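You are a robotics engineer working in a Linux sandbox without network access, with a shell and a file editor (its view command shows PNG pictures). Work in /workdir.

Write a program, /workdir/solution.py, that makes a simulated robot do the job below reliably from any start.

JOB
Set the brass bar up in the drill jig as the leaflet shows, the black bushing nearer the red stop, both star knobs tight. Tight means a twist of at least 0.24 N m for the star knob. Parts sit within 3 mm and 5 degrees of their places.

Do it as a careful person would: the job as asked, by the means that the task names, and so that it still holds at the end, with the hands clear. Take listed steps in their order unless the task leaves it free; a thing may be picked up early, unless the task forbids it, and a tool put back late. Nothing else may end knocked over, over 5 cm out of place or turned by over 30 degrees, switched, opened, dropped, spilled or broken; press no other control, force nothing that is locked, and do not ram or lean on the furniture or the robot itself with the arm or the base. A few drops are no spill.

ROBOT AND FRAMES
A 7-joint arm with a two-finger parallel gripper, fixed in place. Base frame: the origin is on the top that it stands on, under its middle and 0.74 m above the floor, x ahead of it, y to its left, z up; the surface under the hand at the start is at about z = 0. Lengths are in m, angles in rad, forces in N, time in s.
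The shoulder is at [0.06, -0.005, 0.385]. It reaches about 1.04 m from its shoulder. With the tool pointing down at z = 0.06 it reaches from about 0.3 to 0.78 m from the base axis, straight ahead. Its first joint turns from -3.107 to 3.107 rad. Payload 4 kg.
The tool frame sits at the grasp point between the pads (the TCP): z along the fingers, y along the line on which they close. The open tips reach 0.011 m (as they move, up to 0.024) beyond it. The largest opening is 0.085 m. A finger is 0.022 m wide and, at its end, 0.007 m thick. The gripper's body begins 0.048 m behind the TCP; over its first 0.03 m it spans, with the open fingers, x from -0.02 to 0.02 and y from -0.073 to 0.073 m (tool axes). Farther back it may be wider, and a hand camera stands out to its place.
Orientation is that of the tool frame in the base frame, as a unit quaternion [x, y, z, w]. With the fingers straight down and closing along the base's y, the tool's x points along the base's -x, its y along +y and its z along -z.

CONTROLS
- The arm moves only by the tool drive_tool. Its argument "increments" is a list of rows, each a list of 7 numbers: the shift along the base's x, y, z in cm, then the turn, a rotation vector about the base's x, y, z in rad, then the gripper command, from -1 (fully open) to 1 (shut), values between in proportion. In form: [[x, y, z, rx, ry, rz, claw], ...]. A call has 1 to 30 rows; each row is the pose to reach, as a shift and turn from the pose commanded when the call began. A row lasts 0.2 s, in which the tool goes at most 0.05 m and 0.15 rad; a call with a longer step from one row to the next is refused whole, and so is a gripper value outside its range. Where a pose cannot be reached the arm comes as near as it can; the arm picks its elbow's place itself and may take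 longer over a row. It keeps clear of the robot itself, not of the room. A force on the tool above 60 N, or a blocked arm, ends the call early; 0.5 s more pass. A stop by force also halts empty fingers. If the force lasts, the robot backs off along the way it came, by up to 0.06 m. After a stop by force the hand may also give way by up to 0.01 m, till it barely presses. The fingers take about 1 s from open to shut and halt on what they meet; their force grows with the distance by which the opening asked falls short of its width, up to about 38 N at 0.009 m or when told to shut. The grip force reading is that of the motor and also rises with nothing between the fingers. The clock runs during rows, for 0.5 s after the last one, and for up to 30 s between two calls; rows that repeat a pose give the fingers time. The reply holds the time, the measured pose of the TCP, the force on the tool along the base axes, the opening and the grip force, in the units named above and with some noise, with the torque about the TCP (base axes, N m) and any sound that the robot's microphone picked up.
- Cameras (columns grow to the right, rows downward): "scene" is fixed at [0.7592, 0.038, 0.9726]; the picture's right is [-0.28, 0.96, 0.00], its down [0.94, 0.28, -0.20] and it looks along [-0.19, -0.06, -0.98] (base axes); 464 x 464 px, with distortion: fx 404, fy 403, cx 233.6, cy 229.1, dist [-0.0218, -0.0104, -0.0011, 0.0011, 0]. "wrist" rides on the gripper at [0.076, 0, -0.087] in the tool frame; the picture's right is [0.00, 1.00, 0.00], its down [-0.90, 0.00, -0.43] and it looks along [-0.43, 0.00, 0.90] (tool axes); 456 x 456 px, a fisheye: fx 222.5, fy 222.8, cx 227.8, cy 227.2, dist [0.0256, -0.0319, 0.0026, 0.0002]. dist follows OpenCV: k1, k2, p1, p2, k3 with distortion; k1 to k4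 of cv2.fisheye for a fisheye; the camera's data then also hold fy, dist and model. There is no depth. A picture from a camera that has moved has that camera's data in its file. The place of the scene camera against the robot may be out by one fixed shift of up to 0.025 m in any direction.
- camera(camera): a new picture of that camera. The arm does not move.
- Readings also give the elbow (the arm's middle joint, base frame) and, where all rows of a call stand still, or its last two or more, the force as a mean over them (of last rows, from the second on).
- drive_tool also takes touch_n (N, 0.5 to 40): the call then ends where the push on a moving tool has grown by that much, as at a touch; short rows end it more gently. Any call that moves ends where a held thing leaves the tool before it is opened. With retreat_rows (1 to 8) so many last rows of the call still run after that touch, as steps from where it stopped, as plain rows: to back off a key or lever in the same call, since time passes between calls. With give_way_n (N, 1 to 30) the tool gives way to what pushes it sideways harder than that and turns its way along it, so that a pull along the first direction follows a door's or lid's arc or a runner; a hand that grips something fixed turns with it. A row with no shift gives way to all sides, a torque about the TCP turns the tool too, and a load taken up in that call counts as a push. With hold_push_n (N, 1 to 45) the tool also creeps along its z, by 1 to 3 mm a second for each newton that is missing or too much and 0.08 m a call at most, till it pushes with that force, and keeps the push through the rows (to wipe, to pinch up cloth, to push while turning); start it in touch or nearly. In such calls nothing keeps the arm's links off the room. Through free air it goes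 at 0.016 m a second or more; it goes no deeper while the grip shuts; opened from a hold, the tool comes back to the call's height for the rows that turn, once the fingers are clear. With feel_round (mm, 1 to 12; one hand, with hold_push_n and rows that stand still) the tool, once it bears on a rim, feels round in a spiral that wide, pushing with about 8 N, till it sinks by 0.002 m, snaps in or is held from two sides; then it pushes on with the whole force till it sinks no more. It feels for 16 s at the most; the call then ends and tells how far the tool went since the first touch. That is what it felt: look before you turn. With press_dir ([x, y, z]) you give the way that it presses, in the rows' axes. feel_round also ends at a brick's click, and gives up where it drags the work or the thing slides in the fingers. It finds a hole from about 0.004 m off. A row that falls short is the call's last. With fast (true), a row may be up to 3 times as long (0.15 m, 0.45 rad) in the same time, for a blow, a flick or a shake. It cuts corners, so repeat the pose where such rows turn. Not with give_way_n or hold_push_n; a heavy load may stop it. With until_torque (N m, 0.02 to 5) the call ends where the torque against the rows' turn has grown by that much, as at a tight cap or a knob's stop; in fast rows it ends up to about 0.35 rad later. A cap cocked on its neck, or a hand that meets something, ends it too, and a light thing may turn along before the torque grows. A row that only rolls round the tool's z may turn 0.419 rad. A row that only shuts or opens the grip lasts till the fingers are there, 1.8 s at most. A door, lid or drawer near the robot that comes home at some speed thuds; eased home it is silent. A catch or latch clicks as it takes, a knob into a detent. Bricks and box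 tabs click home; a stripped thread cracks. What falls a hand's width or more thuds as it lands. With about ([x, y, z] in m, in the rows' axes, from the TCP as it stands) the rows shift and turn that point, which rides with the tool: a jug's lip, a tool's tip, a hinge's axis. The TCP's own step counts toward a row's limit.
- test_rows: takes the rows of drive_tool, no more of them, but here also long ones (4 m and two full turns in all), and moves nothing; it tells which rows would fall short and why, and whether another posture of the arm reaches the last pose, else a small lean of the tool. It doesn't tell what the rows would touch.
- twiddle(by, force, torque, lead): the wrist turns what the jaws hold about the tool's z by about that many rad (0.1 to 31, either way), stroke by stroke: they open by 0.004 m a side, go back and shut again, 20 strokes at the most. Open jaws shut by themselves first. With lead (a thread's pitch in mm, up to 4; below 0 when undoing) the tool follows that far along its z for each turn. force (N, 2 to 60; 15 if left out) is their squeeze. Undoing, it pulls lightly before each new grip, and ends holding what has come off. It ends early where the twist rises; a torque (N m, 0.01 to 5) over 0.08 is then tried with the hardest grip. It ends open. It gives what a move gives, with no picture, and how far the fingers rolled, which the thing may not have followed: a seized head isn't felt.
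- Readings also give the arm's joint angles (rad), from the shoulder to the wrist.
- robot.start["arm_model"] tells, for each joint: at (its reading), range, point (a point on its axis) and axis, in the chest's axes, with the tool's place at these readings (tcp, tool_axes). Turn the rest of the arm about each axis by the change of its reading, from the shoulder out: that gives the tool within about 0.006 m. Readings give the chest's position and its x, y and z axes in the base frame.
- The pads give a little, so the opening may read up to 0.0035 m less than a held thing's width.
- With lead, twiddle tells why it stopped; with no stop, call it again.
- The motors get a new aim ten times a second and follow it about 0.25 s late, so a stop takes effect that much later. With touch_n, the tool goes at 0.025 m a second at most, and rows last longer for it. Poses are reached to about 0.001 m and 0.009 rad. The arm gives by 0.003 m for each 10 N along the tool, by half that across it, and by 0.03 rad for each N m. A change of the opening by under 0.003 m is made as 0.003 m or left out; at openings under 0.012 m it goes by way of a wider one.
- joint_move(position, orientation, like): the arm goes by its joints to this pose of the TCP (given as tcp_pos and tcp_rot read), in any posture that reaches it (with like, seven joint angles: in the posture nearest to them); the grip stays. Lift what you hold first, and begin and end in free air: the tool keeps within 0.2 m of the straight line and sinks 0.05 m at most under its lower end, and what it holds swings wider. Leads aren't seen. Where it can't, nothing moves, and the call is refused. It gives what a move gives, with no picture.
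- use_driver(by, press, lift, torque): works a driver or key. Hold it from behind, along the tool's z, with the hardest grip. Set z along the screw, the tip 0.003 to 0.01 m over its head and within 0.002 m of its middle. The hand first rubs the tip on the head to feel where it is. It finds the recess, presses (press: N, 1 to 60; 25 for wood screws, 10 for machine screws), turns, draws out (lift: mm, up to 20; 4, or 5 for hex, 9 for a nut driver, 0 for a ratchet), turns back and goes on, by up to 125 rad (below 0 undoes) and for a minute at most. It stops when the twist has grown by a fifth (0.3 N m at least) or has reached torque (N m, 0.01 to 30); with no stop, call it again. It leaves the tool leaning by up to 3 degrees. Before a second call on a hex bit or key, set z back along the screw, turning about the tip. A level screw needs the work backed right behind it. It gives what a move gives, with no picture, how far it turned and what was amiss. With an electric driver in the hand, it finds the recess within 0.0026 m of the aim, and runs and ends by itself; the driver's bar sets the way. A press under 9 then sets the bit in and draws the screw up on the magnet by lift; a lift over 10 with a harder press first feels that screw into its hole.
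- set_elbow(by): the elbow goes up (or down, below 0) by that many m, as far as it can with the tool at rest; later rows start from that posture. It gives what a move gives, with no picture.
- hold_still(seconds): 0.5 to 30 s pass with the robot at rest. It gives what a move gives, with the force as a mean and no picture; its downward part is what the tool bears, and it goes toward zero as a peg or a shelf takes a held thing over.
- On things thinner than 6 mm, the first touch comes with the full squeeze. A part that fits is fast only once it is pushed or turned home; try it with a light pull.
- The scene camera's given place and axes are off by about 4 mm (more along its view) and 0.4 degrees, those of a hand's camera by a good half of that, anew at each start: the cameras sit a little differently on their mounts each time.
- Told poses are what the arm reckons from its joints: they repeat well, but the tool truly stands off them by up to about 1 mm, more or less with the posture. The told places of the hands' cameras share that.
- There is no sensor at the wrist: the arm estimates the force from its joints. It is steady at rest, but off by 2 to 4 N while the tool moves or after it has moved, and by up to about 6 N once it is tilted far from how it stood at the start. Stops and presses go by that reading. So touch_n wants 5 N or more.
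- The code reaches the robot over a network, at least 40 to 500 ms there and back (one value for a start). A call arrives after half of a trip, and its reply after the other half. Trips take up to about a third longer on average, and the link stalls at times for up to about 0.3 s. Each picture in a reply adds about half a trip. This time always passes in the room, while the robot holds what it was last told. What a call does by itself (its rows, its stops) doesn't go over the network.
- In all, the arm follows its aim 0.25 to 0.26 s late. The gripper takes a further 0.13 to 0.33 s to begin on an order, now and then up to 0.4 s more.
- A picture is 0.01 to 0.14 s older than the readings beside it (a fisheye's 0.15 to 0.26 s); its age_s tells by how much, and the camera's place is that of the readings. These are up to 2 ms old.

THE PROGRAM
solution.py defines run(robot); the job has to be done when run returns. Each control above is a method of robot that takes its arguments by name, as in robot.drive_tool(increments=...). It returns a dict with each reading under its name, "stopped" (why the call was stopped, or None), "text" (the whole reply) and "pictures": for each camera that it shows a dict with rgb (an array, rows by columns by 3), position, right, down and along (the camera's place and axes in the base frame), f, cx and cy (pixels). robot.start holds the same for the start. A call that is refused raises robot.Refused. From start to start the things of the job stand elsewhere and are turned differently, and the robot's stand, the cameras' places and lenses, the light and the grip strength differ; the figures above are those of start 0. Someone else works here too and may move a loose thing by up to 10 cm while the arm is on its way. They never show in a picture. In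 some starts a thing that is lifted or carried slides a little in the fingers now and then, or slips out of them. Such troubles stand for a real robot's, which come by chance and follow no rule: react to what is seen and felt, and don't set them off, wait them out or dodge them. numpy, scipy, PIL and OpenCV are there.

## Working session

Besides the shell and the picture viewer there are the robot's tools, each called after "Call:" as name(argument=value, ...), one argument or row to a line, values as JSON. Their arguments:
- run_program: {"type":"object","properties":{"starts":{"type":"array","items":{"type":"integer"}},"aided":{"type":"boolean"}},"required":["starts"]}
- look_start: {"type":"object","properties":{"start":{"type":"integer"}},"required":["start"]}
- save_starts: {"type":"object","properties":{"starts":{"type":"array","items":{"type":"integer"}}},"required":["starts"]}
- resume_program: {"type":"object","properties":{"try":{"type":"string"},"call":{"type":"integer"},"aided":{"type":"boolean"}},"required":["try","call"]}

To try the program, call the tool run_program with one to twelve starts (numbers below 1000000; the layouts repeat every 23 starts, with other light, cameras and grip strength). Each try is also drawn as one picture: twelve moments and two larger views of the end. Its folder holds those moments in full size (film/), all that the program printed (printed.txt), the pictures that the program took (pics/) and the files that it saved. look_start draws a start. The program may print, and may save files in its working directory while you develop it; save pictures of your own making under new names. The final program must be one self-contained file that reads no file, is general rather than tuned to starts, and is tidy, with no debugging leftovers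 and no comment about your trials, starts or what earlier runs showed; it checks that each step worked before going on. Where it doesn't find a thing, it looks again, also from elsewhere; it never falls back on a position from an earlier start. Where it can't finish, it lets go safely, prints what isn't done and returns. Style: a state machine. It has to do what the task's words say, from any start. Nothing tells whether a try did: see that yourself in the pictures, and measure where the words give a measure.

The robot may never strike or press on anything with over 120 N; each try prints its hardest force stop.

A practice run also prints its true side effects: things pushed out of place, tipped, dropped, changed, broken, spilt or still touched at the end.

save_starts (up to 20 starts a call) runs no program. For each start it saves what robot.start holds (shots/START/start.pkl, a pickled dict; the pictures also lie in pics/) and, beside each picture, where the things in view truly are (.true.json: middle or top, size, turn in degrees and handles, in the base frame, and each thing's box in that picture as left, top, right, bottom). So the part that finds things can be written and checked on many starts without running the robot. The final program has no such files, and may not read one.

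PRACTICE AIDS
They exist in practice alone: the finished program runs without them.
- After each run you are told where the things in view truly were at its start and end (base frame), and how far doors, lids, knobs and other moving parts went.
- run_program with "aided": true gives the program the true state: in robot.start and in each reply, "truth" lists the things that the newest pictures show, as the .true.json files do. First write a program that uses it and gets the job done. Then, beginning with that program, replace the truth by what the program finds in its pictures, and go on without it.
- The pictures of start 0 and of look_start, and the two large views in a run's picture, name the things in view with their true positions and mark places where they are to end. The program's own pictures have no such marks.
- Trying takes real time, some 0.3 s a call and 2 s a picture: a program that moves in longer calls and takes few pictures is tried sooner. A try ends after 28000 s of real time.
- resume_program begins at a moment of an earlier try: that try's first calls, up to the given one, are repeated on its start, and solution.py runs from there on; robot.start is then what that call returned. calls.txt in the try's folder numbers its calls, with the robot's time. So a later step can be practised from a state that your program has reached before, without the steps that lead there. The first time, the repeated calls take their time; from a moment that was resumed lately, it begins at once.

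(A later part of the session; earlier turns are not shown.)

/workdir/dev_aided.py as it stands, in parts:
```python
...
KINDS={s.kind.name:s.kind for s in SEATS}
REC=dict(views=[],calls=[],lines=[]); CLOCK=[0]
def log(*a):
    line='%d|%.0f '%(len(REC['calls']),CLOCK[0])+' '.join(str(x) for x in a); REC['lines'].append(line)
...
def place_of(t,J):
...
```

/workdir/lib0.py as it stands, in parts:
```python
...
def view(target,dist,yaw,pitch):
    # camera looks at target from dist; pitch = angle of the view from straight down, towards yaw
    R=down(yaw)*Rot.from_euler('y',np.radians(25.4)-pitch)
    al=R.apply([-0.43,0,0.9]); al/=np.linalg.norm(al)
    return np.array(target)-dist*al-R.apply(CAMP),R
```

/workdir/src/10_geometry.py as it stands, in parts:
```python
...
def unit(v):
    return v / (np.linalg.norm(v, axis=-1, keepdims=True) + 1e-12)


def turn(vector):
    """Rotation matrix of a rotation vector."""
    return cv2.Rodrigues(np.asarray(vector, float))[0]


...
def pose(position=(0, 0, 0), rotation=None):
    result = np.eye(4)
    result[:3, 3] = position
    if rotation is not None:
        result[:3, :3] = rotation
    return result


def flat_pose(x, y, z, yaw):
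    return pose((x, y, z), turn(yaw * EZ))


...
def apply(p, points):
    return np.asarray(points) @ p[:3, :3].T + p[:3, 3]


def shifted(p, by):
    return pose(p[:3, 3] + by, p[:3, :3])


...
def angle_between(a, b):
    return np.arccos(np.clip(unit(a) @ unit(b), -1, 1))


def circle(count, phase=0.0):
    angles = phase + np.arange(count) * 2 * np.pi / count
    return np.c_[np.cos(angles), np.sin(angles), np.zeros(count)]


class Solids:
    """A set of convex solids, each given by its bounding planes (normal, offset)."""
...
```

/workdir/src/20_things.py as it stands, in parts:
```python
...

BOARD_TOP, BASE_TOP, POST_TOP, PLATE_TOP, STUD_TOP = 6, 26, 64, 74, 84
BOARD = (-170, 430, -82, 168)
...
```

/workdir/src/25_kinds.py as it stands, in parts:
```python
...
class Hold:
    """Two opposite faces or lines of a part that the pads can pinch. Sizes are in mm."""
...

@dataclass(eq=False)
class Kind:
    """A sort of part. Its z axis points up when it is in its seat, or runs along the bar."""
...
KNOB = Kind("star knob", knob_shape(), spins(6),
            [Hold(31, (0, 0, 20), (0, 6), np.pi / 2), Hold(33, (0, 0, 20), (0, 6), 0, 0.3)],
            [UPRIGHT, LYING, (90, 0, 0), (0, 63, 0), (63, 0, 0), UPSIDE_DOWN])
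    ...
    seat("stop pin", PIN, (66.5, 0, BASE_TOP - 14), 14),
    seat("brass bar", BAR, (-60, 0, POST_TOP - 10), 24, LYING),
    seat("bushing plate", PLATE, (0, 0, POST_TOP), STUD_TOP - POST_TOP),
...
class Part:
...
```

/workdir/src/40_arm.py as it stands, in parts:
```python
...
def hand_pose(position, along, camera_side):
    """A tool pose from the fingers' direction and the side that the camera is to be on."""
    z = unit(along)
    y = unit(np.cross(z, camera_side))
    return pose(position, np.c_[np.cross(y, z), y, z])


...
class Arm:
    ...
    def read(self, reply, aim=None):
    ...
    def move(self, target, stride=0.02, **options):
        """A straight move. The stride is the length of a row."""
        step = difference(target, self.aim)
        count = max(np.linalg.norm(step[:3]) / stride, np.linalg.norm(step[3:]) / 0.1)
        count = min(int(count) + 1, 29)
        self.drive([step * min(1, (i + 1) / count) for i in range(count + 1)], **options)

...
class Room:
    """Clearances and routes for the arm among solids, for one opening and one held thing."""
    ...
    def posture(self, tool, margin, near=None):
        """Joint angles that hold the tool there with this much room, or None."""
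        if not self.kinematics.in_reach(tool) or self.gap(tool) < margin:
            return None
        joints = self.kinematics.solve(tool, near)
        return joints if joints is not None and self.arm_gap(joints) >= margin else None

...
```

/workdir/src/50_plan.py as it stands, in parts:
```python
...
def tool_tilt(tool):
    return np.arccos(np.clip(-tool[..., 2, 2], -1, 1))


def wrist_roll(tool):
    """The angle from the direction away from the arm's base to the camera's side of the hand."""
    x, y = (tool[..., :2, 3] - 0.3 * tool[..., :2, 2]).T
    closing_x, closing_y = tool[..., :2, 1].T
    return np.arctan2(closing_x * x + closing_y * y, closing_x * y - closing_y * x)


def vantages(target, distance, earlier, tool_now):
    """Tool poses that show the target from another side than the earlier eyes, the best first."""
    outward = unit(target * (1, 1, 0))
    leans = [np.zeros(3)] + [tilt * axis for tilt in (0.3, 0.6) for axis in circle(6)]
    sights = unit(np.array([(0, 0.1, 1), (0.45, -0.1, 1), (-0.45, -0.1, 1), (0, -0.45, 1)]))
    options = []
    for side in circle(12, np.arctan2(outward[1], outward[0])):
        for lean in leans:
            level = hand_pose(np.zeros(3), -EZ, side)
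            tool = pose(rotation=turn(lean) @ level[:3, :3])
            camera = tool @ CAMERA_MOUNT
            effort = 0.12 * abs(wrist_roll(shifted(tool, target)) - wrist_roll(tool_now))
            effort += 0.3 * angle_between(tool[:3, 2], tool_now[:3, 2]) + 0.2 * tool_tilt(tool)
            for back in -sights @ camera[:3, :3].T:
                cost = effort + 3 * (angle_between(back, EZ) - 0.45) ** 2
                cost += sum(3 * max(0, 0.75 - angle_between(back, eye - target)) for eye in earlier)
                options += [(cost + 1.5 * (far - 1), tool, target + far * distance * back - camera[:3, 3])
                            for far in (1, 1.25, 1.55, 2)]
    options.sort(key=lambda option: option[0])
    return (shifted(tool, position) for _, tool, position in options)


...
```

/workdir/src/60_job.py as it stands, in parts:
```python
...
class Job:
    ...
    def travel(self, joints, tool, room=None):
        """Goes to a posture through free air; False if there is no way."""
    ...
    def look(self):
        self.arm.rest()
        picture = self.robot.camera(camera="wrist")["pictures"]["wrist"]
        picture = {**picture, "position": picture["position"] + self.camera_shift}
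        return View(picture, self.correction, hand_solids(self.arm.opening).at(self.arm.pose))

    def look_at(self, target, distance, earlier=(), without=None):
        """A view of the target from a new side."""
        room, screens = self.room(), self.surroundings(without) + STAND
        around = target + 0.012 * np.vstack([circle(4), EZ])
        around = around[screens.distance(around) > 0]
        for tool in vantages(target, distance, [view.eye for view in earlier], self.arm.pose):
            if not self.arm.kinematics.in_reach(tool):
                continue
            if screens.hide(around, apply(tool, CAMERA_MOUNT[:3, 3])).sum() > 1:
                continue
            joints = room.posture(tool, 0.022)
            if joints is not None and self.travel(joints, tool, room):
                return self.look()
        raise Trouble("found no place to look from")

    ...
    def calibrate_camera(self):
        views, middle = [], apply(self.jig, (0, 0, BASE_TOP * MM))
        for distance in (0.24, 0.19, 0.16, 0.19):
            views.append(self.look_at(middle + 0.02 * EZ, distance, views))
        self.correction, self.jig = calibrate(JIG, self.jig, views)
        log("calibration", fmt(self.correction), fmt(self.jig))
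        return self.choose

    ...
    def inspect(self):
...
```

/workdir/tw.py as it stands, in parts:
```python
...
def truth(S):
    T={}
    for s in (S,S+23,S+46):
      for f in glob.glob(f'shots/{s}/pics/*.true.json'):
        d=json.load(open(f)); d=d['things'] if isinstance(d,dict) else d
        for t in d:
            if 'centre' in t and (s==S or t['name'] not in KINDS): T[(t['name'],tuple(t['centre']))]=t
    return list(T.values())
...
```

```bash
cd /workdir; python - <<'EOF'
s=open('src/20_things.py').read()
s=s.replace("6, 26, 64, 74, 84","6, 26, 65, 75, 84")
open('src/20_things.py','w').write(s)
s=open('src/25_kinds.py').read()
s=s.replace("(-60, 0, POST_TOP - 10), 24","(-60, 0, 54.1), 24")
s=s.replace("[Hold(31, (0, 0, 20), (0, 6), np.pi / 2), Hold(33, (0, 0, 20), (0, 6), 0, 0.3)]","[Hold(32, (0, 0, 20), (0, 6), yaw) for yaw in (0, np.pi / 2)]")
open('src/25_kinds.py','w').write(s)
s=open('src/50_plan.py').read()
a=s.index("def vantages("); b=s.index("@dataclass(eq=False)\nclass Grip")
s=s[:a]+'''def vantages(target, distance, earlier, roll, firmly):
    """Tool poses that show the target from another side than the earlier eyes, the best first.
    They keep near the given roll of the wrist, the more so the larger `firmly` is."""
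    leans = [np.zeros(3)] + [tilt * axis for tilt in (0.3, 0.6) for axis in circle(6)]
    sights = unit(np.array([(0, 0.1, 1), (0.45, -0.1, 1), (-0.45, -0.1, 1), (0, -0.45, 1)]))
    options = []
    for side in circle(12):
        for lean in leans:
            tool = pose(target, turn(lean) @ hand_pose(target, -EZ, side)[:3, :3])
            camera = tool @ CAMERA_MOUNT
            effort = firmly * abs(wrist_roll(tool) - roll) + 0.4 * tool_tilt(tool)
            for back in -sights @ camera[:3, :3].T:
                cost = effort + 3 * (angle_between(back, EZ) - min(0.5, 0.1 / distance)) ** 2
                cost += sum(3 * max(0, 0.75 - angle_between(back, eye - target)) for eye in earlier)
                options += [(cost + 2 * (far - 1), tool, target + far * distance * back - camera[:3, 3])
                            for far in (1, 1.25, 1.55, 2)]
    options.sort(key=lambda option: option[0])
    return (shifted(tool, by) for _, tool, by in options)


'''+s[b:]
open('src/50_plan.py','w').write(s)
s=open('src/60_job.py').read()
s=s.replace("def look_at(self, target, distance, earlier=(), without=None):","def look_at(self, target, distance, earlier=(), without=None, roll=None):")
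s=s.replace("        for tool in vantages(target, distance, [view.eye for view in earlier], self.arm.pose):","        wish = (wrist_roll(self.arm.pose), 0.15) if roll is None else (roll, 1.0)\n        for tool in vantages(target, distance, [view.eye for view in earlier], *wish):")
s=s.replace('''        for distance in (0.24, 0.19, 0.16, 0.19):
            views.append(self.look_at(middle + 0.02 * EZ, distance, views))''','''        side = -1 if wrist_roll(self.arm.pose) < 0 else 1
        for distance, roll in ((0.24, 0.7), (0.18, 2.3), (0.15, 1.3), (0.15, -0.7), (0.18, -2.3)):
            views.append(self.look_at(middle + 0.02 * EZ, distance, views[-2:], roll=side * roll))''')
open('src/60_job.py','w').write(s)
s=open('dev_aided.py').read()
s+='''
class Collect(Aided):
    def begin(self):
        arm=self.arm; self.state='overview'; T=list(self.robot.truth.values()); pin={t['name']:t for t in T}['stop pin']
        J=self.jig=flat_pose(*pin['centre'][:2],0,np.radians(pin['yaw']))@pose((-.395,-.083,0)); self.J0=J
        self.parts=[Part(KINDS[t['name']],place_of(t,J)) for t in T if t['name'] in KINDS]
        self.look()
        arm.move(shifted(arm.aim,(0.36-arm.pose[2,3])*EZ))
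        room=Room(arm.kinematics,Solids([np.array([[0,0,1,0.28]])]),FULL_OPENING); side=np.sign(arm.pose[1,3])
        for az in(0.85*side,0,-0.85*side):
            out=turn(az*EZ)@EX; tool=hand_pose(0.42*out+0.36*EZ,0.3*out-EZ,out)
            self.travel(room.posture(tool,0.02),tool,room); self.look()
        self.state='high'
        for x,y in((.45,.05),(0.1,.12)): self.look_at(apply(J,(x,y,0)),0.42)
        self.state='calibrate_camera'; self.calibrate_camera()
        self.state='survey'
        for x,y in((-.17,.09),(-.17,-.07),(.14,-.12),(.38,-.12),(.4,.06),(.14,.15)):
            c=apply(self.jig,(x,y,0.01))
            try: self.look_at(c,0.27)
            except Trouble as e: log('survey',x,y,e)
        left=list(self.parts); REC['parts']=[]
        while left:
            self.part=p=min(left,key=lambda p:np.linalg.norm(p.middle-arm.pose[:3,3])); left.remove(p); self.state='inspect'; n=len(REC['views'])
            T=[t for t in self.robot.last if t['name']==p.kind.name]
            try: self.inspect(); REC['parts'].append((p.kind.name,p.place,n))
            except Exception as e: log('inspect',p.kind.name,repr(e))
        REC['correction']=self.correction; REC['jig']=self.jig; REC['J0']=J; REC['truth']=list(self.robot.truth.values())
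Aided=Collect
'''
open('dev_collect.py','w').write(s)
EOF
cat src/[0-9]*.py dev_collect.py > solution.py; python -c "import solution"
```

```text
(no output)
```

Call:
run_program(
  starts=[94,96,97,98,103,106,108,110,112,113,114,93],
  aided=true,
)

```text
start 94: the program ran to its end; ended at 247 s after 133 calls; force stops 0; side effects: none; picture: runs/013_start94/film.png
truly, at the start (base frame, m): vee block middle [0.303, -0.194, 0.021], turned 80.0 degrees; vee block middle [0.241, -0.11, 0.021], turned -82.0 degrees; stop pin middle [0.626, 0.258, 0.034], turned 45.0 degrees; brass bar middle [0.26, 0.004, 0.016], turned 112.0 degrees; bushing plate middle [0.554, 0.016, 0.011], turned 121.0 degrees; black drill bushing middle [0.726, 0.253, 0.011], turned -82.0 degrees; gold drill bushing middle [0.746, 0.016, 0.011], turned 36.0 degrees; star knob middle [0.839, 0.114, 0.013], turned -158.0 degrees; star knob middle [0.739, 0.11, 0.014], turned -72.0 degrees; jig kit board middle [0.467, 0.043, 0.011], turned 45.0 degrees; drill jig leaflet middle [0.28, 0.279, 0.133], turned 44.0 degrees; jig base middle [0.405, -0.08, 0.045], turned 45.0 degrees
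truly, at the end (base frame, m): vee block middle [0.31, -0.164, 0.021], turned 87.0 degrees; vee block middle [0.241, -0.11, 0.021], turned -82.0 degrees; stop pin middle [0.626, 0.258, 0.034], turned 45.0 degrees; brass bar middle [0.26, 0.004, 0.016], turned 112.0 degrees; bushing plate middle [0.554, 0.016, 0.011], turned 121.0 degrees; black drill bushing middle [0.726, 0.253, 0.011], turned -82.0 degrees; gold drill bushing middle [0.746, 0.016, 0.011], turned 36.0 degrees; star knob middle [0.839, 0.114, 0.013], turned -158.0 degrees; star knob middle [0.739, 0.11, 0.014], turned -72.0 degrees; jig base middle [0.405, -0.08, 0.045], turned 45.0 degrees; jig kit board middle [0.467, 0.043, 0.011], turned 45.0 degrees
truly, parts that move: mower starter handle slides from 0 (shut) to 450 (open) mm: -0 at the start, -0 to -0 on the way, -0 at the end; mower bail turns from 0 (shut) to 36 (open) degrees: -0 at the start, -0 to -0 on the way, -0 at the end
133|247 inspect [ 309.7 -164.6    6.6] [ 0.   0.  87.1] 0.39

start 96: the program ran to its end; ended at 196 s after 127 calls; force stops 0; side effects: none; picture: runs/013_start96/film.png
truly, at the start (base frame, m): vee block middle [0.207, 0.222, 0.015], turned 6.0 degrees; vee block middle [0.135, 0.067, 0.019], turned 39.0 degrees; stop pin middle [0.647, -0.237, 0.034], turned -45.0 degrees; brass bar middle [0.413, 0.097, 0.016], turned 137.0 degrees; bushing plate middle [0.364, -0.237, 0.009], turned 162.0 degrees; black drill bushing middle [0.549, -0.355, 0.017], turned 13.0 degrees; gold drill bushing middle [0.538, -0.424, 0.011], turned -151.0 degrees; star knob middle [0.65, -0.333, 0.016], turned -137.0 degrees; star knob middle [0.532, -0.175, 0.019], turned 83.0 degrees; jig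 kit board middle [0.431, -0.078, 0.011], turned -45.0 degrees; jig base middle [0.309, -0.016, 0.045], turned -45.0 degrees; drill jig leaflet middle [0.556, 0.175, 0.133], turned -43.0 degrees
truly, at the end (base frame, m): vee block middle [0.207, 0.222, 0.015], turned 6.0 degrees; vee block middle [0.135, 0.067, 0.019], turned 39.0 degrees; stop pin middle [0.647, -0.237, 0.034], turned -45.0 degrees; brass bar middle [0.413, 0.097, 0.016], turned 137.0 degrees; bushing plate middle [0.364, -0.237, 0.009], turned 162.0 degrees; black drill bushing middle [0.549, -0.355, 0.017], turned 13.0 degrees; gold drill bushing middle [0.538, -0.424, 0.011], turned -151.0 degrees; star knob middle [0.65, -0.333, 0.016], turned -137.0 degrees; star knob middle [0.532, -0.175, 0.019], turned 83.0 degrees; jig base middle [0.309, -0.016, 0.045], turned -45.0 degrees; jig kit board middle [0.431, -0.078, 0.011], turned -45.0 degrees; drill jig leaflet middle [0.556, 0.175, 0.133], turned -43.0 degrees
truly, parts that move: mower starter handle slides from 0 (shut) to 450 (open) mm: -0 at the start, -0 to -0 on the way, -0 at the end
127|196 inspect [136.5  65.4   3.8] [-9.8 -3.8 39.5] 0.46

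start 97: the program ran to its end; ended at 263 s after 133 calls; force stops 0; side effects: none; picture: runs/013_start97/film.png
truly, at the start (base frame, m): vee block middle [0.229, -0.214, 0.021], turned -19.0 degrees; vee block middle [0.169, -0.172, 0.019], turned 84.0 degrees; stop pin middle [0.555, 0.258, 0.034], turned 45.0 degrees; brass bar middle [0.191, 0.055, 0.01], turned 38.0 degrees; bushing plate middle [0.454, 0.041, 0.011], turned -67.0 degrees; black drill bushing middle [0.635, 0.226, 0.017], turned -26.0 degrees; gold drill bushing middle [0.67, 0.249, 0.011], turned 90.0 degrees; star knob middle [0.64, 0.139, 0.019], turned -109.0 degrees; star knob middle [0.666, 0.031, 0.013], turned 99.0 degrees; drill jig leaflet middle [0.245, 0.298, 0.133], turned 48.0 degrees; mower starter handle middle [0.088, 0.415, 0.029], slid to -0.0 (shut 0.0, open 0.45); beige work shorts middle [0.726, 0.423, 0.037], its own corners (two of the hem, then the upper outer ends) [[0.684, 0.396, 0.005], [0.771, 0.317, 0.005], [0.858, 0.383, 0.007], [0.771, 0.508, 0.007]], the middle of its top edge [0.794, 0.383, 0.005], 18% lying open; washing tub middle [0.739, 0.414, 0.05], turned -45.0 degrees; jig kit board middle [0.396, 0.042, 0.011], turned 45.0 degrees
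truly, at the end (base frame, m): vee block middle [0.229, -0.214, 0.021], turned -19.0 degrees; vee block middle [0.169, -0.172, 0.019], turned 84.0 degrees; stop pin middle [0.555, 0.258, 0.034], turned 45.0 degrees; brass bar middle [0.191, 0.055, 0.01], turned 38.0 degrees; bushing plate middle [0.454, 0.041, 0.011], turned -67.0 degrees; black drill bushing middle [0.635, 0.226, 0.017], turned -26.0 degrees; gold drill bushing middle [0.67, 0.249, 0.011], turned 90.0 degrees; star knob middle [0.64, 0.139, 0.019], turned -109.0 degrees; star knob middle [0.666, 0.031, 0.013], turned 99.0 degrees; jig base middle [0.334, -0.08, 0.045], turned 45.0 degrees; jig kit board middle [0.396, 0.042, 0.011], turned 45.0 degrees
truly, parts that move: mower starter handle slides from 0 (shut) to 450 (open) mm: -0 at the start, -0 to -0 on the way, -0 at the end; mower bail turns from 0 (shut) to 36 (open) degrees: -0 at the start, -0 to -0 on the way, -0 at the end
133|263 inspect [ 228.6 -213.6    5.4] [ -0.   -0.  -18.8] 0.48

start 98: the program ran to its end; ended at 195 s after 123 calls; force stops 0; side effects: none; picture: runs/013_start98/film.png
truly, at the start (base frame, m): vee block middle [0.14, -0.313, 0.021], turned -48.0 degrees; vee block middle [0.045, -0.28, 0.015], turned 27.0 degrees; stop pin middle [0.675, -0.26, 0.034], turned 0.0 degrees; brass bar middle [0.509, -0.177, 0.016], turned -122.0 degrees; bushing plate middle [0.446, -0.437, 0.01], turned -132.0 degrees; black drill bushing middle [0.591, -0.363, 0.017], turned -77.0 degrees; gold drill bushing middle [0.53, -0.297, 0.017], turned 56.0 degrees; star knob middle [0.587, -0.449, 0.014], turned 25.0 degrees; star knob middle [0.742, -0.326, 0.013], turned 2.0 degrees; drill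 jig leaflet middle [0.383, 0.004, 0.133], turned 3.0 degrees; jig kit board middle [0.41, -0.3, 0.011], turned 0.0 degrees
truly, at the end (base frame, m): vee block middle [0.14, -0.313, 0.021], turned -48.0 degrees; vee block middle [0.045, -0.28, 0.015], turned 27.0 degrees; stop pin middle [0.675, -0.26, 0.034], turned 0.0 degrees; brass bar middle [0.509, -0.177, 0.016], turned -122.0 degrees; bushing plate middle [0.446, -0.437, 0.01], turned -132.0 degrees; black drill bushing middle [0.591, -0.363, 0.017], turned -77.0 degrees; gold drill bushing middle [0.53, -0.297, 0.017], turned 56.0 degrees; star knob middle [0.587, -0.449, 0.014], turned 25.0 degrees; star knob middle [0.742, -0.326, 0.013], turned 2.0 degrees; jig base middle [0.28, -0.343, 0.045], turned 0.0 degrees; jig kit board middle [0.41, -0.3, 0.011], turned 0.0 degrees; drill jig leaflet middle [0.383, 0.004, 0.133], turned 3.0 degrees
truly, parts that move: mower bail turns from 0 (shut) to 36 (open) degrees: -0 at the start, -0 to -0 on the way, -0 at the end; mower starter handle slides from 0 (shut) to 450 (open) mm: -0 at the start, -0 to -0 on the way, -0 at the end
123|194 inspect [  44.4 -280.6   -1. ] [ 0.   0.  27.5] 0.37

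start 103: the program ran to its end; ended at 206 s after 133 calls; force stops 0; side effects: none; picture: runs/013_start103/film.png
truly, at the start (base frame, m): vee block middle [0.303, -0.138, 0.021], turned 66.0 degrees; vee block middle [0.222, -0.087, 0.019], turned -80.0 degrees; stop pin middle [0.626, 0.329, 0.034], turned 45.0 degrees; brass bar middle [0.37, 0.243, 0.01], turned 44.0 degrees; bushing plate middle [0.579, 0.067, 0.011], turned 28.0 degrees; black drill bushing middle [0.751, 0.097, 0.011], turned 71.0 degrees; gold drill bushing middle [0.723, 0.338, 0.011], turned -149.0 degrees; star knob middle [0.668, 0.223, 0.019], turned -168.0 degrees; star knob middle [0.701, 0.119, 0.013], turned 150.0 degrees; jig kit board middle [0.467, 0.113, 0.011], turned 45.0 degrees; jig base middle [0.405, -0.009, 0.045], turned 45.0 degrees; drill jig leaflet middle [0.257, 0.281, 0.133], turned 44.0 degrees
truly, at the end (base frame, m): vee block middle [0.303, -0.138, 0.021], turned 66.0 degrees; vee block middle [0.222, -0.087, 0.019], turned -80.0 degrees; stop pin middle [0.626, 0.329, 0.034], turned 45.0 degrees; brass bar middle [0.37, 0.243, 0.01], turned 44.0 degrees; bushing plate middle [0.579, 0.067, 0.011], turned 28.0 degrees; black drill bushing middle [0.751, 0.097, 0.011], turned 71.0 degrees; gold drill bushing middle [0.723, 0.338, 0.011], turned -149.0 degrees; star knob middle [0.668, 0.223, 0.019], turned -168.0 degrees; star knob middle [0.701, 0.119, 0.013], turned 150.0 degrees; jig base middle [0.405, -0.009, 0.045], turned 45.0 degrees; jig kit board middle [0.467, 0.113, 0.011], turned 45.0 degrees; drill jig leaflet middle [0.257, 0.281, 0.133], turned 44.0 degrees
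truly, parts that move: mower starter handle slides from 0 (shut) to 450 (open) mm: -0 at the start, -0 to -0 on the way, -0 at the end; mower bail turns from 0 (shut) to 36 (open) degrees: -0 at the start, -0 to -0 on the way, -0 at the end
133|206 inspect [ 303.9 -138.8    3.8] [-0.  -0.  66.3] 0.41

start 106: the program ran to its end; ended at 233 s after 132 calls; force stops 0; side effects: none; picture: runs/013_start106/film.png
truly, at the start (base frame, m): vee block middle [0.096, -0.311, 0.018], turned -11.0 degrees; vee block middle [0.066, -0.152, 0.015], turned 42.0 degrees; stop pin middle [0.675, -0.16, 0.034], turned 0.0 degrees; brass bar middle [0.564, -0.045, 0.01], turned -159.0 degrees; bushing plate middle [0.439, -0.455, 0.005], turned -29.0 degrees; black drill bushing middle [0.547, -0.277, 0.017], turned -123.0 degrees; gold drill bushing middle [0.614, -0.378, 0.011], turned -74.0 degrees; star knob middle [0.643, -0.258, 0.019], turned -103.0 degrees; star knob middle [0.552, -0.379, 0.013], turned -81.0 degrees; drill jig leaflet middle [0.363, 0.109, 0.133], turned 0.0 degrees; jig kit board middle [0.41, -0.2, 0.011], turned 0.0 degrees; mower bail middle [0.31, 0.427, 0.245], turned to -0.0 degrees (shut 0.0, open 36.0)
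truly, at the end (base frame, m): vee block middle [0.096, -0.311, 0.018], turned -11.0 degrees; vee block middle [0.066, -0.152, 0.015], turned 42.0 degrees; stop pin middle [0.675, -0.16, 0.034], turned 0.0 degrees; brass bar middle [0.564, -0.045, 0.01], turned -159.0 degrees; bushing plate middle [0.439, -0.455, 0.005], turned -29.0 degrees; black drill bushing middle [0.547, -0.277, 0.017], turned -123.0 degrees; gold drill bushing middle [0.614, -0.378, 0.011], turned -74.0 degrees; star knob middle [0.643, -0.258, 0.019], turned -103.0 degrees; star knob middle [0.552, -0.379, 0.013], turned -81.0 degrees; jig base middle [0.28, -0.243, 0.045], turned 0.0 degrees; jig kit board middle [0.41, -0.2, 0.011], turned 0.0 degrees
truly, parts that move: mower bail turns from 0 (shut) to 36 (open) degrees: -0 at the start, -0 to -0 on the way, -0 at the end; mower starter handle slides from 0 (shut) to 450 (open) mm: -0 at the start, -0 to -0 on the way, -0 at the end
132|233 inspect [  65.8 -152.6   -0.2] [ 0.  -0.  41.3] 0.33

start 108: the program ran to its end; ended at 224 s after 123 calls; force stops 0; side effects: none; picture: runs/013_start108/film.png
truly, at the start (base frame, m): vee block middle [0.289, -0.143, 0.02], turned 19.0 degrees; vee block middle [0.226, -0.067, 0.021], turned 155.0 degrees; stop pin middle [0.59, 0.364, 0.034], turned 45.0 degrees; brass bar middle [0.37, 0.262, 0.016], turned -64.0 degrees; bushing plate middle [0.545, 0.073, 0.01], turned 29.0 degrees; black drill bushing middle [0.639, 0.144, 0.01], turned 45.0 degrees; gold drill bushing middle [0.669, 0.197, 0.011], turned -130.0 degrees; star knob middle [0.524, 0.222, 0.019], turned 64.0 degrees; star knob middle [0.656, 0.392, 0.013], turned 32.0 degrees; jig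 base middle [0.37, 0.026, 0.045], turned 45.0 degrees; jig kit board middle [0.431, 0.149, 0.011], turned 45.0 degrees; drill jig leaflet middle [0.235, 0.345, 0.133], turned 51.0 degrees
truly, at the end (base frame, m): vee block middle [0.289, -0.143, 0.02], turned 19.0 degrees; vee block middle [0.226, -0.067, 0.021], turned 155.0 degrees; stop pin middle [0.59, 0.364, 0.034], turned 45.0 degrees; brass bar middle [0.37, 0.262, 0.016], turned -64.0 degrees; bushing plate middle [0.545, 0.073, 0.01], turned 29.0 degrees; black drill bushing middle [0.639, 0.144, 0.01], turned 45.0 degrees; gold drill bushing middle [0.758, 0.212, 0.011], turned -132.0 degrees; star knob middle [0.524, 0.222, 0.019], turned 64.0 degrees; star knob middle [0.656, 0.392, 0.013], turned 32.0 degrees; jig base middle [0.37, 0.026, 0.045], turned 45.0 degrees; jig kit board middle [0.431, 0.149, 0.011], turned 45.0 degrees
truly, parts that move: mower bail turns from 0 (shut) to 36 (open) degrees: -0 at the start, -0 to -0 on the way, -0 at the end; mower starter handle slides from 0 (shut) to 450 (open) mm: -0 at the start, -0 to -0 on the way, -0 at the end
123|223 inspect [225.5 -67.    4.9] [  0.    0.  154.8] 0.41

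start 110: the program ran to its end; ended at 202 s after 127 calls; force stops 0; side effects: none; picture: runs/013_start110/film.png
truly, at the start (base frame, m): vee block middle [0.114, -0.284, 0.021], turned -5.0 degrees; vee block middle [0.026, -0.272, 0.015], turned 65.0 degrees; stop pin middle [0.675, -0.26, 0.034], turned 0.0 degrees; brass bar middle [0.335, -0.196, 0.016], turned 107.0 degrees; bushing plate middle [0.485, -0.391, 0.011], turned -171.0 degrees; black drill bushing middle [0.708, -0.41, 0.017], turned 155.0 degrees; gold drill bushing middle [0.64, -0.537, 0.011], turned -90.0 degrees; star knob middle [0.616, -0.362, 0.019], turned -116.0 degrees; star knob middle [0.559, -0.492, 0.013], turned 88.0 degrees; jig base middle [0.28, -0.343, 0.045], turned 0.0 degrees; jig kit board middle [0.41, -0.3, 0.011], turned 0.0 degrees
truly, at the end (base frame, m): vee block middle [0.114, -0.284, 0.021], turned -5.0 degrees; vee block middle [0.026, -0.272, 0.015], turned 65.0 degrees; stop pin middle [0.675, -0.26, 0.034], turned 0.0 degrees; brass bar middle [0.335, -0.196, 0.016], turned 107.0 degrees; bushing plate middle [0.485, -0.391, 0.011], turned -171.0 degrees; black drill bushing middle [0.708, -0.41, 0.017], turned 155.0 degrees; gold drill bushing middle [0.64, -0.537, 0.011], turned -90.0 degrees; star knob middle [0.616, -0.362, 0.019], turned -116.0 degrees; star knob middle [0.559, -0.492, 0.013], turned 88.0 degrees; jig base middle [0.28, -0.343, 0.045], turned 0.0 degrees; jig kit board middle [0.41, -0.3, 0.011], turned 0.0 degrees
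truly, parts that move: mower bail turns from 0 (shut) to 36 (open) degrees: -0 at the start, -0 to -0 on the way, -0 at the end; mower starter handle slides from 0 (shut) to 450 (open) mm: -0 at the start, -0 to -0 on the way, -0 at the end
127|202 inspect [  26.1 -271.2   -0.7] [ 0.  -0.  64.6] 0.25

start 112: the program ran to its end; ended at 266 s after 125 calls; force stops 0; side effects: none; picture: runs/013_start112/film.png
truly, at the start (base frame, m): vee block middle [0.214, 0.203, 0.015], turned -114.0 degrees; vee block middle [0.149, 0.086, 0.018], turned 139.0 degrees; stop pin middle [0.647, -0.237, 0.034], turned -45.0 degrees; brass bar middle [0.508, -0.049, 0.016], turned 113.0 degrees; bushing plate middle [0.313, -0.327, 0.005], turned 36.0 degrees; black drill bushing middle [0.532, -0.206, 0.017], turned 95.0 degrees; gold drill bushing middle [0.516, -0.257, 0.017], turned -10.0 degrees; star knob middle [0.626, -0.34, 0.013], turned 122.0 degrees; star knob middle [0.52, -0.404, 0.013], turned 145.0 degrees; jig kit board middle [0.431, -0.078, 0.011], turned -45.0 degrees; drill jig leaflet middle [0.561, 0.179, 0.133], turned -38.0 degrees; jig base middle [0.309, -0.016, 0.045], turned -45.0 degrees
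truly, at the end (base frame, m): vee block middle [0.214, 0.203, 0.015], turned -114.0 degrees; vee block middle [0.149, 0.086, 0.018], turned 139.0 degrees; stop pin middle [0.647, -0.237, 0.034], turned -45.0 degrees; brass bar middle [0.508, -0.049, 0.016], turned 113.0 degrees; bushing plate middle [0.313, -0.327, 0.005], turned 36.0 degrees; black drill bushing middle [0.532, -0.206, 0.017], turned 95.0 degrees; gold drill bushing middle [0.516, -0.257, 0.017], turned -10.0 degrees; star knob middle [0.626, -0.34, 0.013], turned 122.0 degrees; star knob middle [0.52, -0.404, 0.013], turned 145.0 degrees; jig base middle [0.309, -0.016, 0.045], turned -45.0 degrees; drill jig leaflet middle [0.561, 0.179, 0.133], turned -38.0 degrees; jig kit board middle [0.431, -0.078, 0.011], turned -45.0 degrees
truly, parts that move: mower starter handle slides from 0 (shut) to 450 (open) mm: -0 at the start, -0 to -0 on the way, -0 at the end
125|266 inspect [214.5 202.6  -1.2] [   0.    -0.  -114.2] 0.47

start 113: the program ran to its end; ended at 185 s after 128 calls; force stops 0; side effects: none; picture: runs/013_start113/film.png
truly, at the start (base frame, m): vee block middle [0.359, -0.179, 0.021], turned 95.0 degrees; vee block middle [0.303, -0.132, 0.021], turned -171.0 degrees; stop pin middle [0.661, 0.294, 0.034], turned 45.0 degrees; brass bar middle [0.368, 0.131, 0.015], turned 171.0 degrees; bushing plate middle [0.607, 0.101, 0.011], turned 40.0 degrees; black drill bushing middle [0.853, 0.189, 0.011], turned 107.0 degrees; gold drill bushing middle [0.748, 0.293, 0.01], turned 136.0 degrees; star knob middle [0.698, 0.147, 0.019], turned 166.0 degrees; star knob middle [0.771, 0.172, 0.019], turned -166.0 degrees; jig base middle [0.441,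 -0.044, 0.045], turned 45.0 degrees
truly, at the end (base frame, m): vee block middle [0.359, -0.179, 0.021], turned 95.0 degrees; vee block middle [0.303, -0.132, 0.021], turned -171.0 degrees; stop pin middle [0.661, 0.294, 0.034], turned 45.0 degrees; brass bar middle [0.368, 0.131, 0.015], turned 171.0 degrees; bushing plate middle [0.607, 0.101, 0.011], turned 40.0 degrees; black drill bushing middle [0.853, 0.189, 0.011], turned 107.0 degrees; gold drill bushing middle [0.748, 0.293, 0.01], turned 136.0 degrees; star knob middle [0.698, 0.147, 0.019], turned 166.0 degrees; star knob middle [0.771, 0.172, 0.019], turned -166.0 degrees; jig kit board middle [0.502, 0.078, 0.011], turned 45.0 degrees; beige work shorts middle [0.832, 0.458, 0.037], its own corners (two of the hem, then the upper outer ends) [[0.79, 0.431, 0.005], [0.877, 0.352, 0.005], [0.964, 0.419, 0.007], [0.877, 0.543, 0.007]], the middle of its top edge [0.9, 0.419, 0.005], 18% lying open; washing tub middle [0.845, 0.449, 0.05], turned -45.0 degrees; drill jig leaflet middle [0.284, 0.299, 0.133], turned 43.0 degrees; jig base middle [0.441, -0.044, 0.045], turned 45.0 degrees; mower starter handle middle [0.194, 0.451, 0.029], slid to -0.0 (shut 0.0, open 0.45)
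truly, parts that move: mower bail turns from 0 (shut) to 36 (open) degrees: -0 at the start, -0 to -0 on the way, -0 at the end; mower starter handle slides from 0 (shut) to 450 (open) mm: -0 at the start, -0 to -0 on the way, -0 at the end
128|185 inspect [661.1 293.8   4.3] [-0.  0. 45.] 0.31

start 114: the program ran to its end; ended at 239 s after 127 calls; force stops 0; side effects: none; picture: runs/013_start114/film.png
truly, at the start (base frame, m): vee block middle [0.26, -0.127, 0.018], turned 50.0 degrees; vee block middle [0.167, -0.099, 0.015], turned 25.0 degrees; stop pin middle [0.626, 0.329, 0.034], turned 45.0 degrees; brass bar middle [0.307, 0.125, 0.016], turned -62.0 degrees; bushing plate middle [0.559, 0.032, 0.011], turned -129.0 degrees; black drill bushing middle [0.806, 0.149, 0.011], turned -168.0 degrees; gold drill bushing middle [0.612, 0.159, 0.017], turned -177.0 degrees; star knob middle [0.664, 0.087, 0.016], turned 38.0 degrees; star knob middle [0.738, 0.146, 0.013], turned 173.0 degrees; jig kit board middle [0.467, 0.113, 0.011], turned 45.0 degrees; jig base middle [0.405, -0.009, 0.045], turned 45.0 degrees; drill jig leaflet middle [0.253, 0.327, 0.133], turned 48.0 degrees
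truly, at the end (base frame, m): vee block middle [0.26, -0.127, 0.018], turned 50.0 degrees; vee block middle [0.167, -0.099, 0.015], turned 25.0 degrees; stop pin middle [0.626, 0.329, 0.034], turned 45.0 degrees; brass bar middle [0.307, 0.125, 0.016], turned -62.0 degrees; bushing plate middle [0.559, 0.032, 0.011], turned -129.0 degrees; black drill bushing middle [0.806, 0.149, 0.011], turned -168.0 degrees; gold drill bushing middle [0.612, 0.159, 0.017], turned -177.0 degrees; star knob middle [0.664, 0.087, 0.016], turned 38.0 degrees; star knob middle [0.738, 0.146, 0.013], turned 173.0 degrees; beige work shorts middle [0.796, 0.494, 0.037], its own corners (two of the hem, then the upper outer ends) [[0.754, 0.467, 0.005], [0.842, 0.388, 0.005], [0.928, 0.454, 0.007], [0.841, 0.579, 0.007]], the middle of its top edge [0.865, 0.454, 0.005], 18% lying open; washing tub middle [0.809, 0.485, 0.05], turned -45.0 degrees; jig kit board middle [0.467, 0.113, 0.011], turned 45.0 degrees; drill jig leaflet middle [0.253, 0.327, 0.133], turned 48.0 degrees; mower starter handle middle [0.159, 0.486, 0.029], slid to -0.0 (shut 0.0, open 0.45); jig base middle [0.405, -0.009, 0.045], turned 45.0 degrees
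truly, parts that move: mower bail turns from 0 (shut) to 36 (open) degrees: -0 at the start, -0 to -0 on the way, -0 at the end; mower starter handle slides from 0 (shut) to 450 (open) mm: -0 at the start, -0 to -0 on the way, -0 at the end
127|238 inspect [625.3 328.5   5.6] [-0.  0. 45.] 0.26

start 93: the program ran to its end; ended at 199 s after 129 calls; force stops 0; side effects: none; picture: runs/013_start93/film.png
truly, at the start (base frame, m): vee block middle [0.359, -0.229, 0.021], turned -14.0 degrees; vee block middle [0.25, -0.083, 0.021], turned 84.0 degrees; stop pin middle [0.626, 0.258, 0.034], turned 45.0 degrees; brass bar middle [0.478, 0.297, 0.01], turned -163.0 degrees; bushing plate middle [0.594, -0.115, 0.005], turned 33.0 degrees; black drill bushing middle [0.687, 0.014, 0.011], turned 82.0 degrees; gold drill bushing middle [0.659, 0.132, 0.017], turned -152.0 degrees; star knob middle [0.846, 0.127, 0.013], turned 93.0 degrees; star knob middle [0.619, 0.105, 0.019], turned 167.0 degrees; jig base middle [0.405, -0.08, 0.045], turned 45.0 degrees; jig kit board middle [0.467, 0.043, 0.011], turned 45.0 degrees
truly, at the end (base frame, m): vee block middle [0.359, -0.229, 0.021], turned -14.0 degrees; vee block middle [0.25, -0.083, 0.021], turned 84.0 degrees; stop pin middle [0.626, 0.258, 0.034], turned 45.0 degrees; brass bar middle [0.478, 0.297, 0.01], turned -163.0 degrees; bushing plate middle [0.594, -0.115, 0.005], turned 33.0 degrees; black drill bushing middle [0.687, 0.014, 0.011], turned 82.0 degrees; gold drill bushing middle [0.659, 0.132, 0.017], turned -152.0 degrees; star knob middle [0.846, 0.127, 0.013], turned 93.0 degrees; star knob middle [0.619, 0.105, 0.019], turned 167.0 degrees; jig kit board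 middle [0.467, 0.043, 0.011], turned 45.0 degrees; beige work shorts middle [0.796, 0.423, 0.037], its own corners (two of the hem, then the upper outer ends) [[0.754, 0.396, 0.005], [0.842, 0.317, 0.005], [0.928, 0.383, 0.007], [0.841, 0.508, 0.007]], the middle of its top edge [0.865, 0.383, 0.005], 18% lying open; washing tub middle [0.809, 0.414, 0.05], turned -45.0 degrees; jig base middle [0.405, -0.08, 0.045], turned 45.0 degrees; drill jig leaflet middle [0.29, 0.292, 0.133], turned 47.0 degrees
truly, parts that move: mower bail turns from 0 (shut) to 36 (open) degrees: -0 at the start, -0 to -0 on the way, -0 at the end; mower starter handle slides from 0 (shut) to 450 (open) mm: -0 at the start, -0 to -0 on the way, -0 at the end
129|198 inspect [625.3 257.9   6.5] [ 0.  0. 45.] 0.33
```

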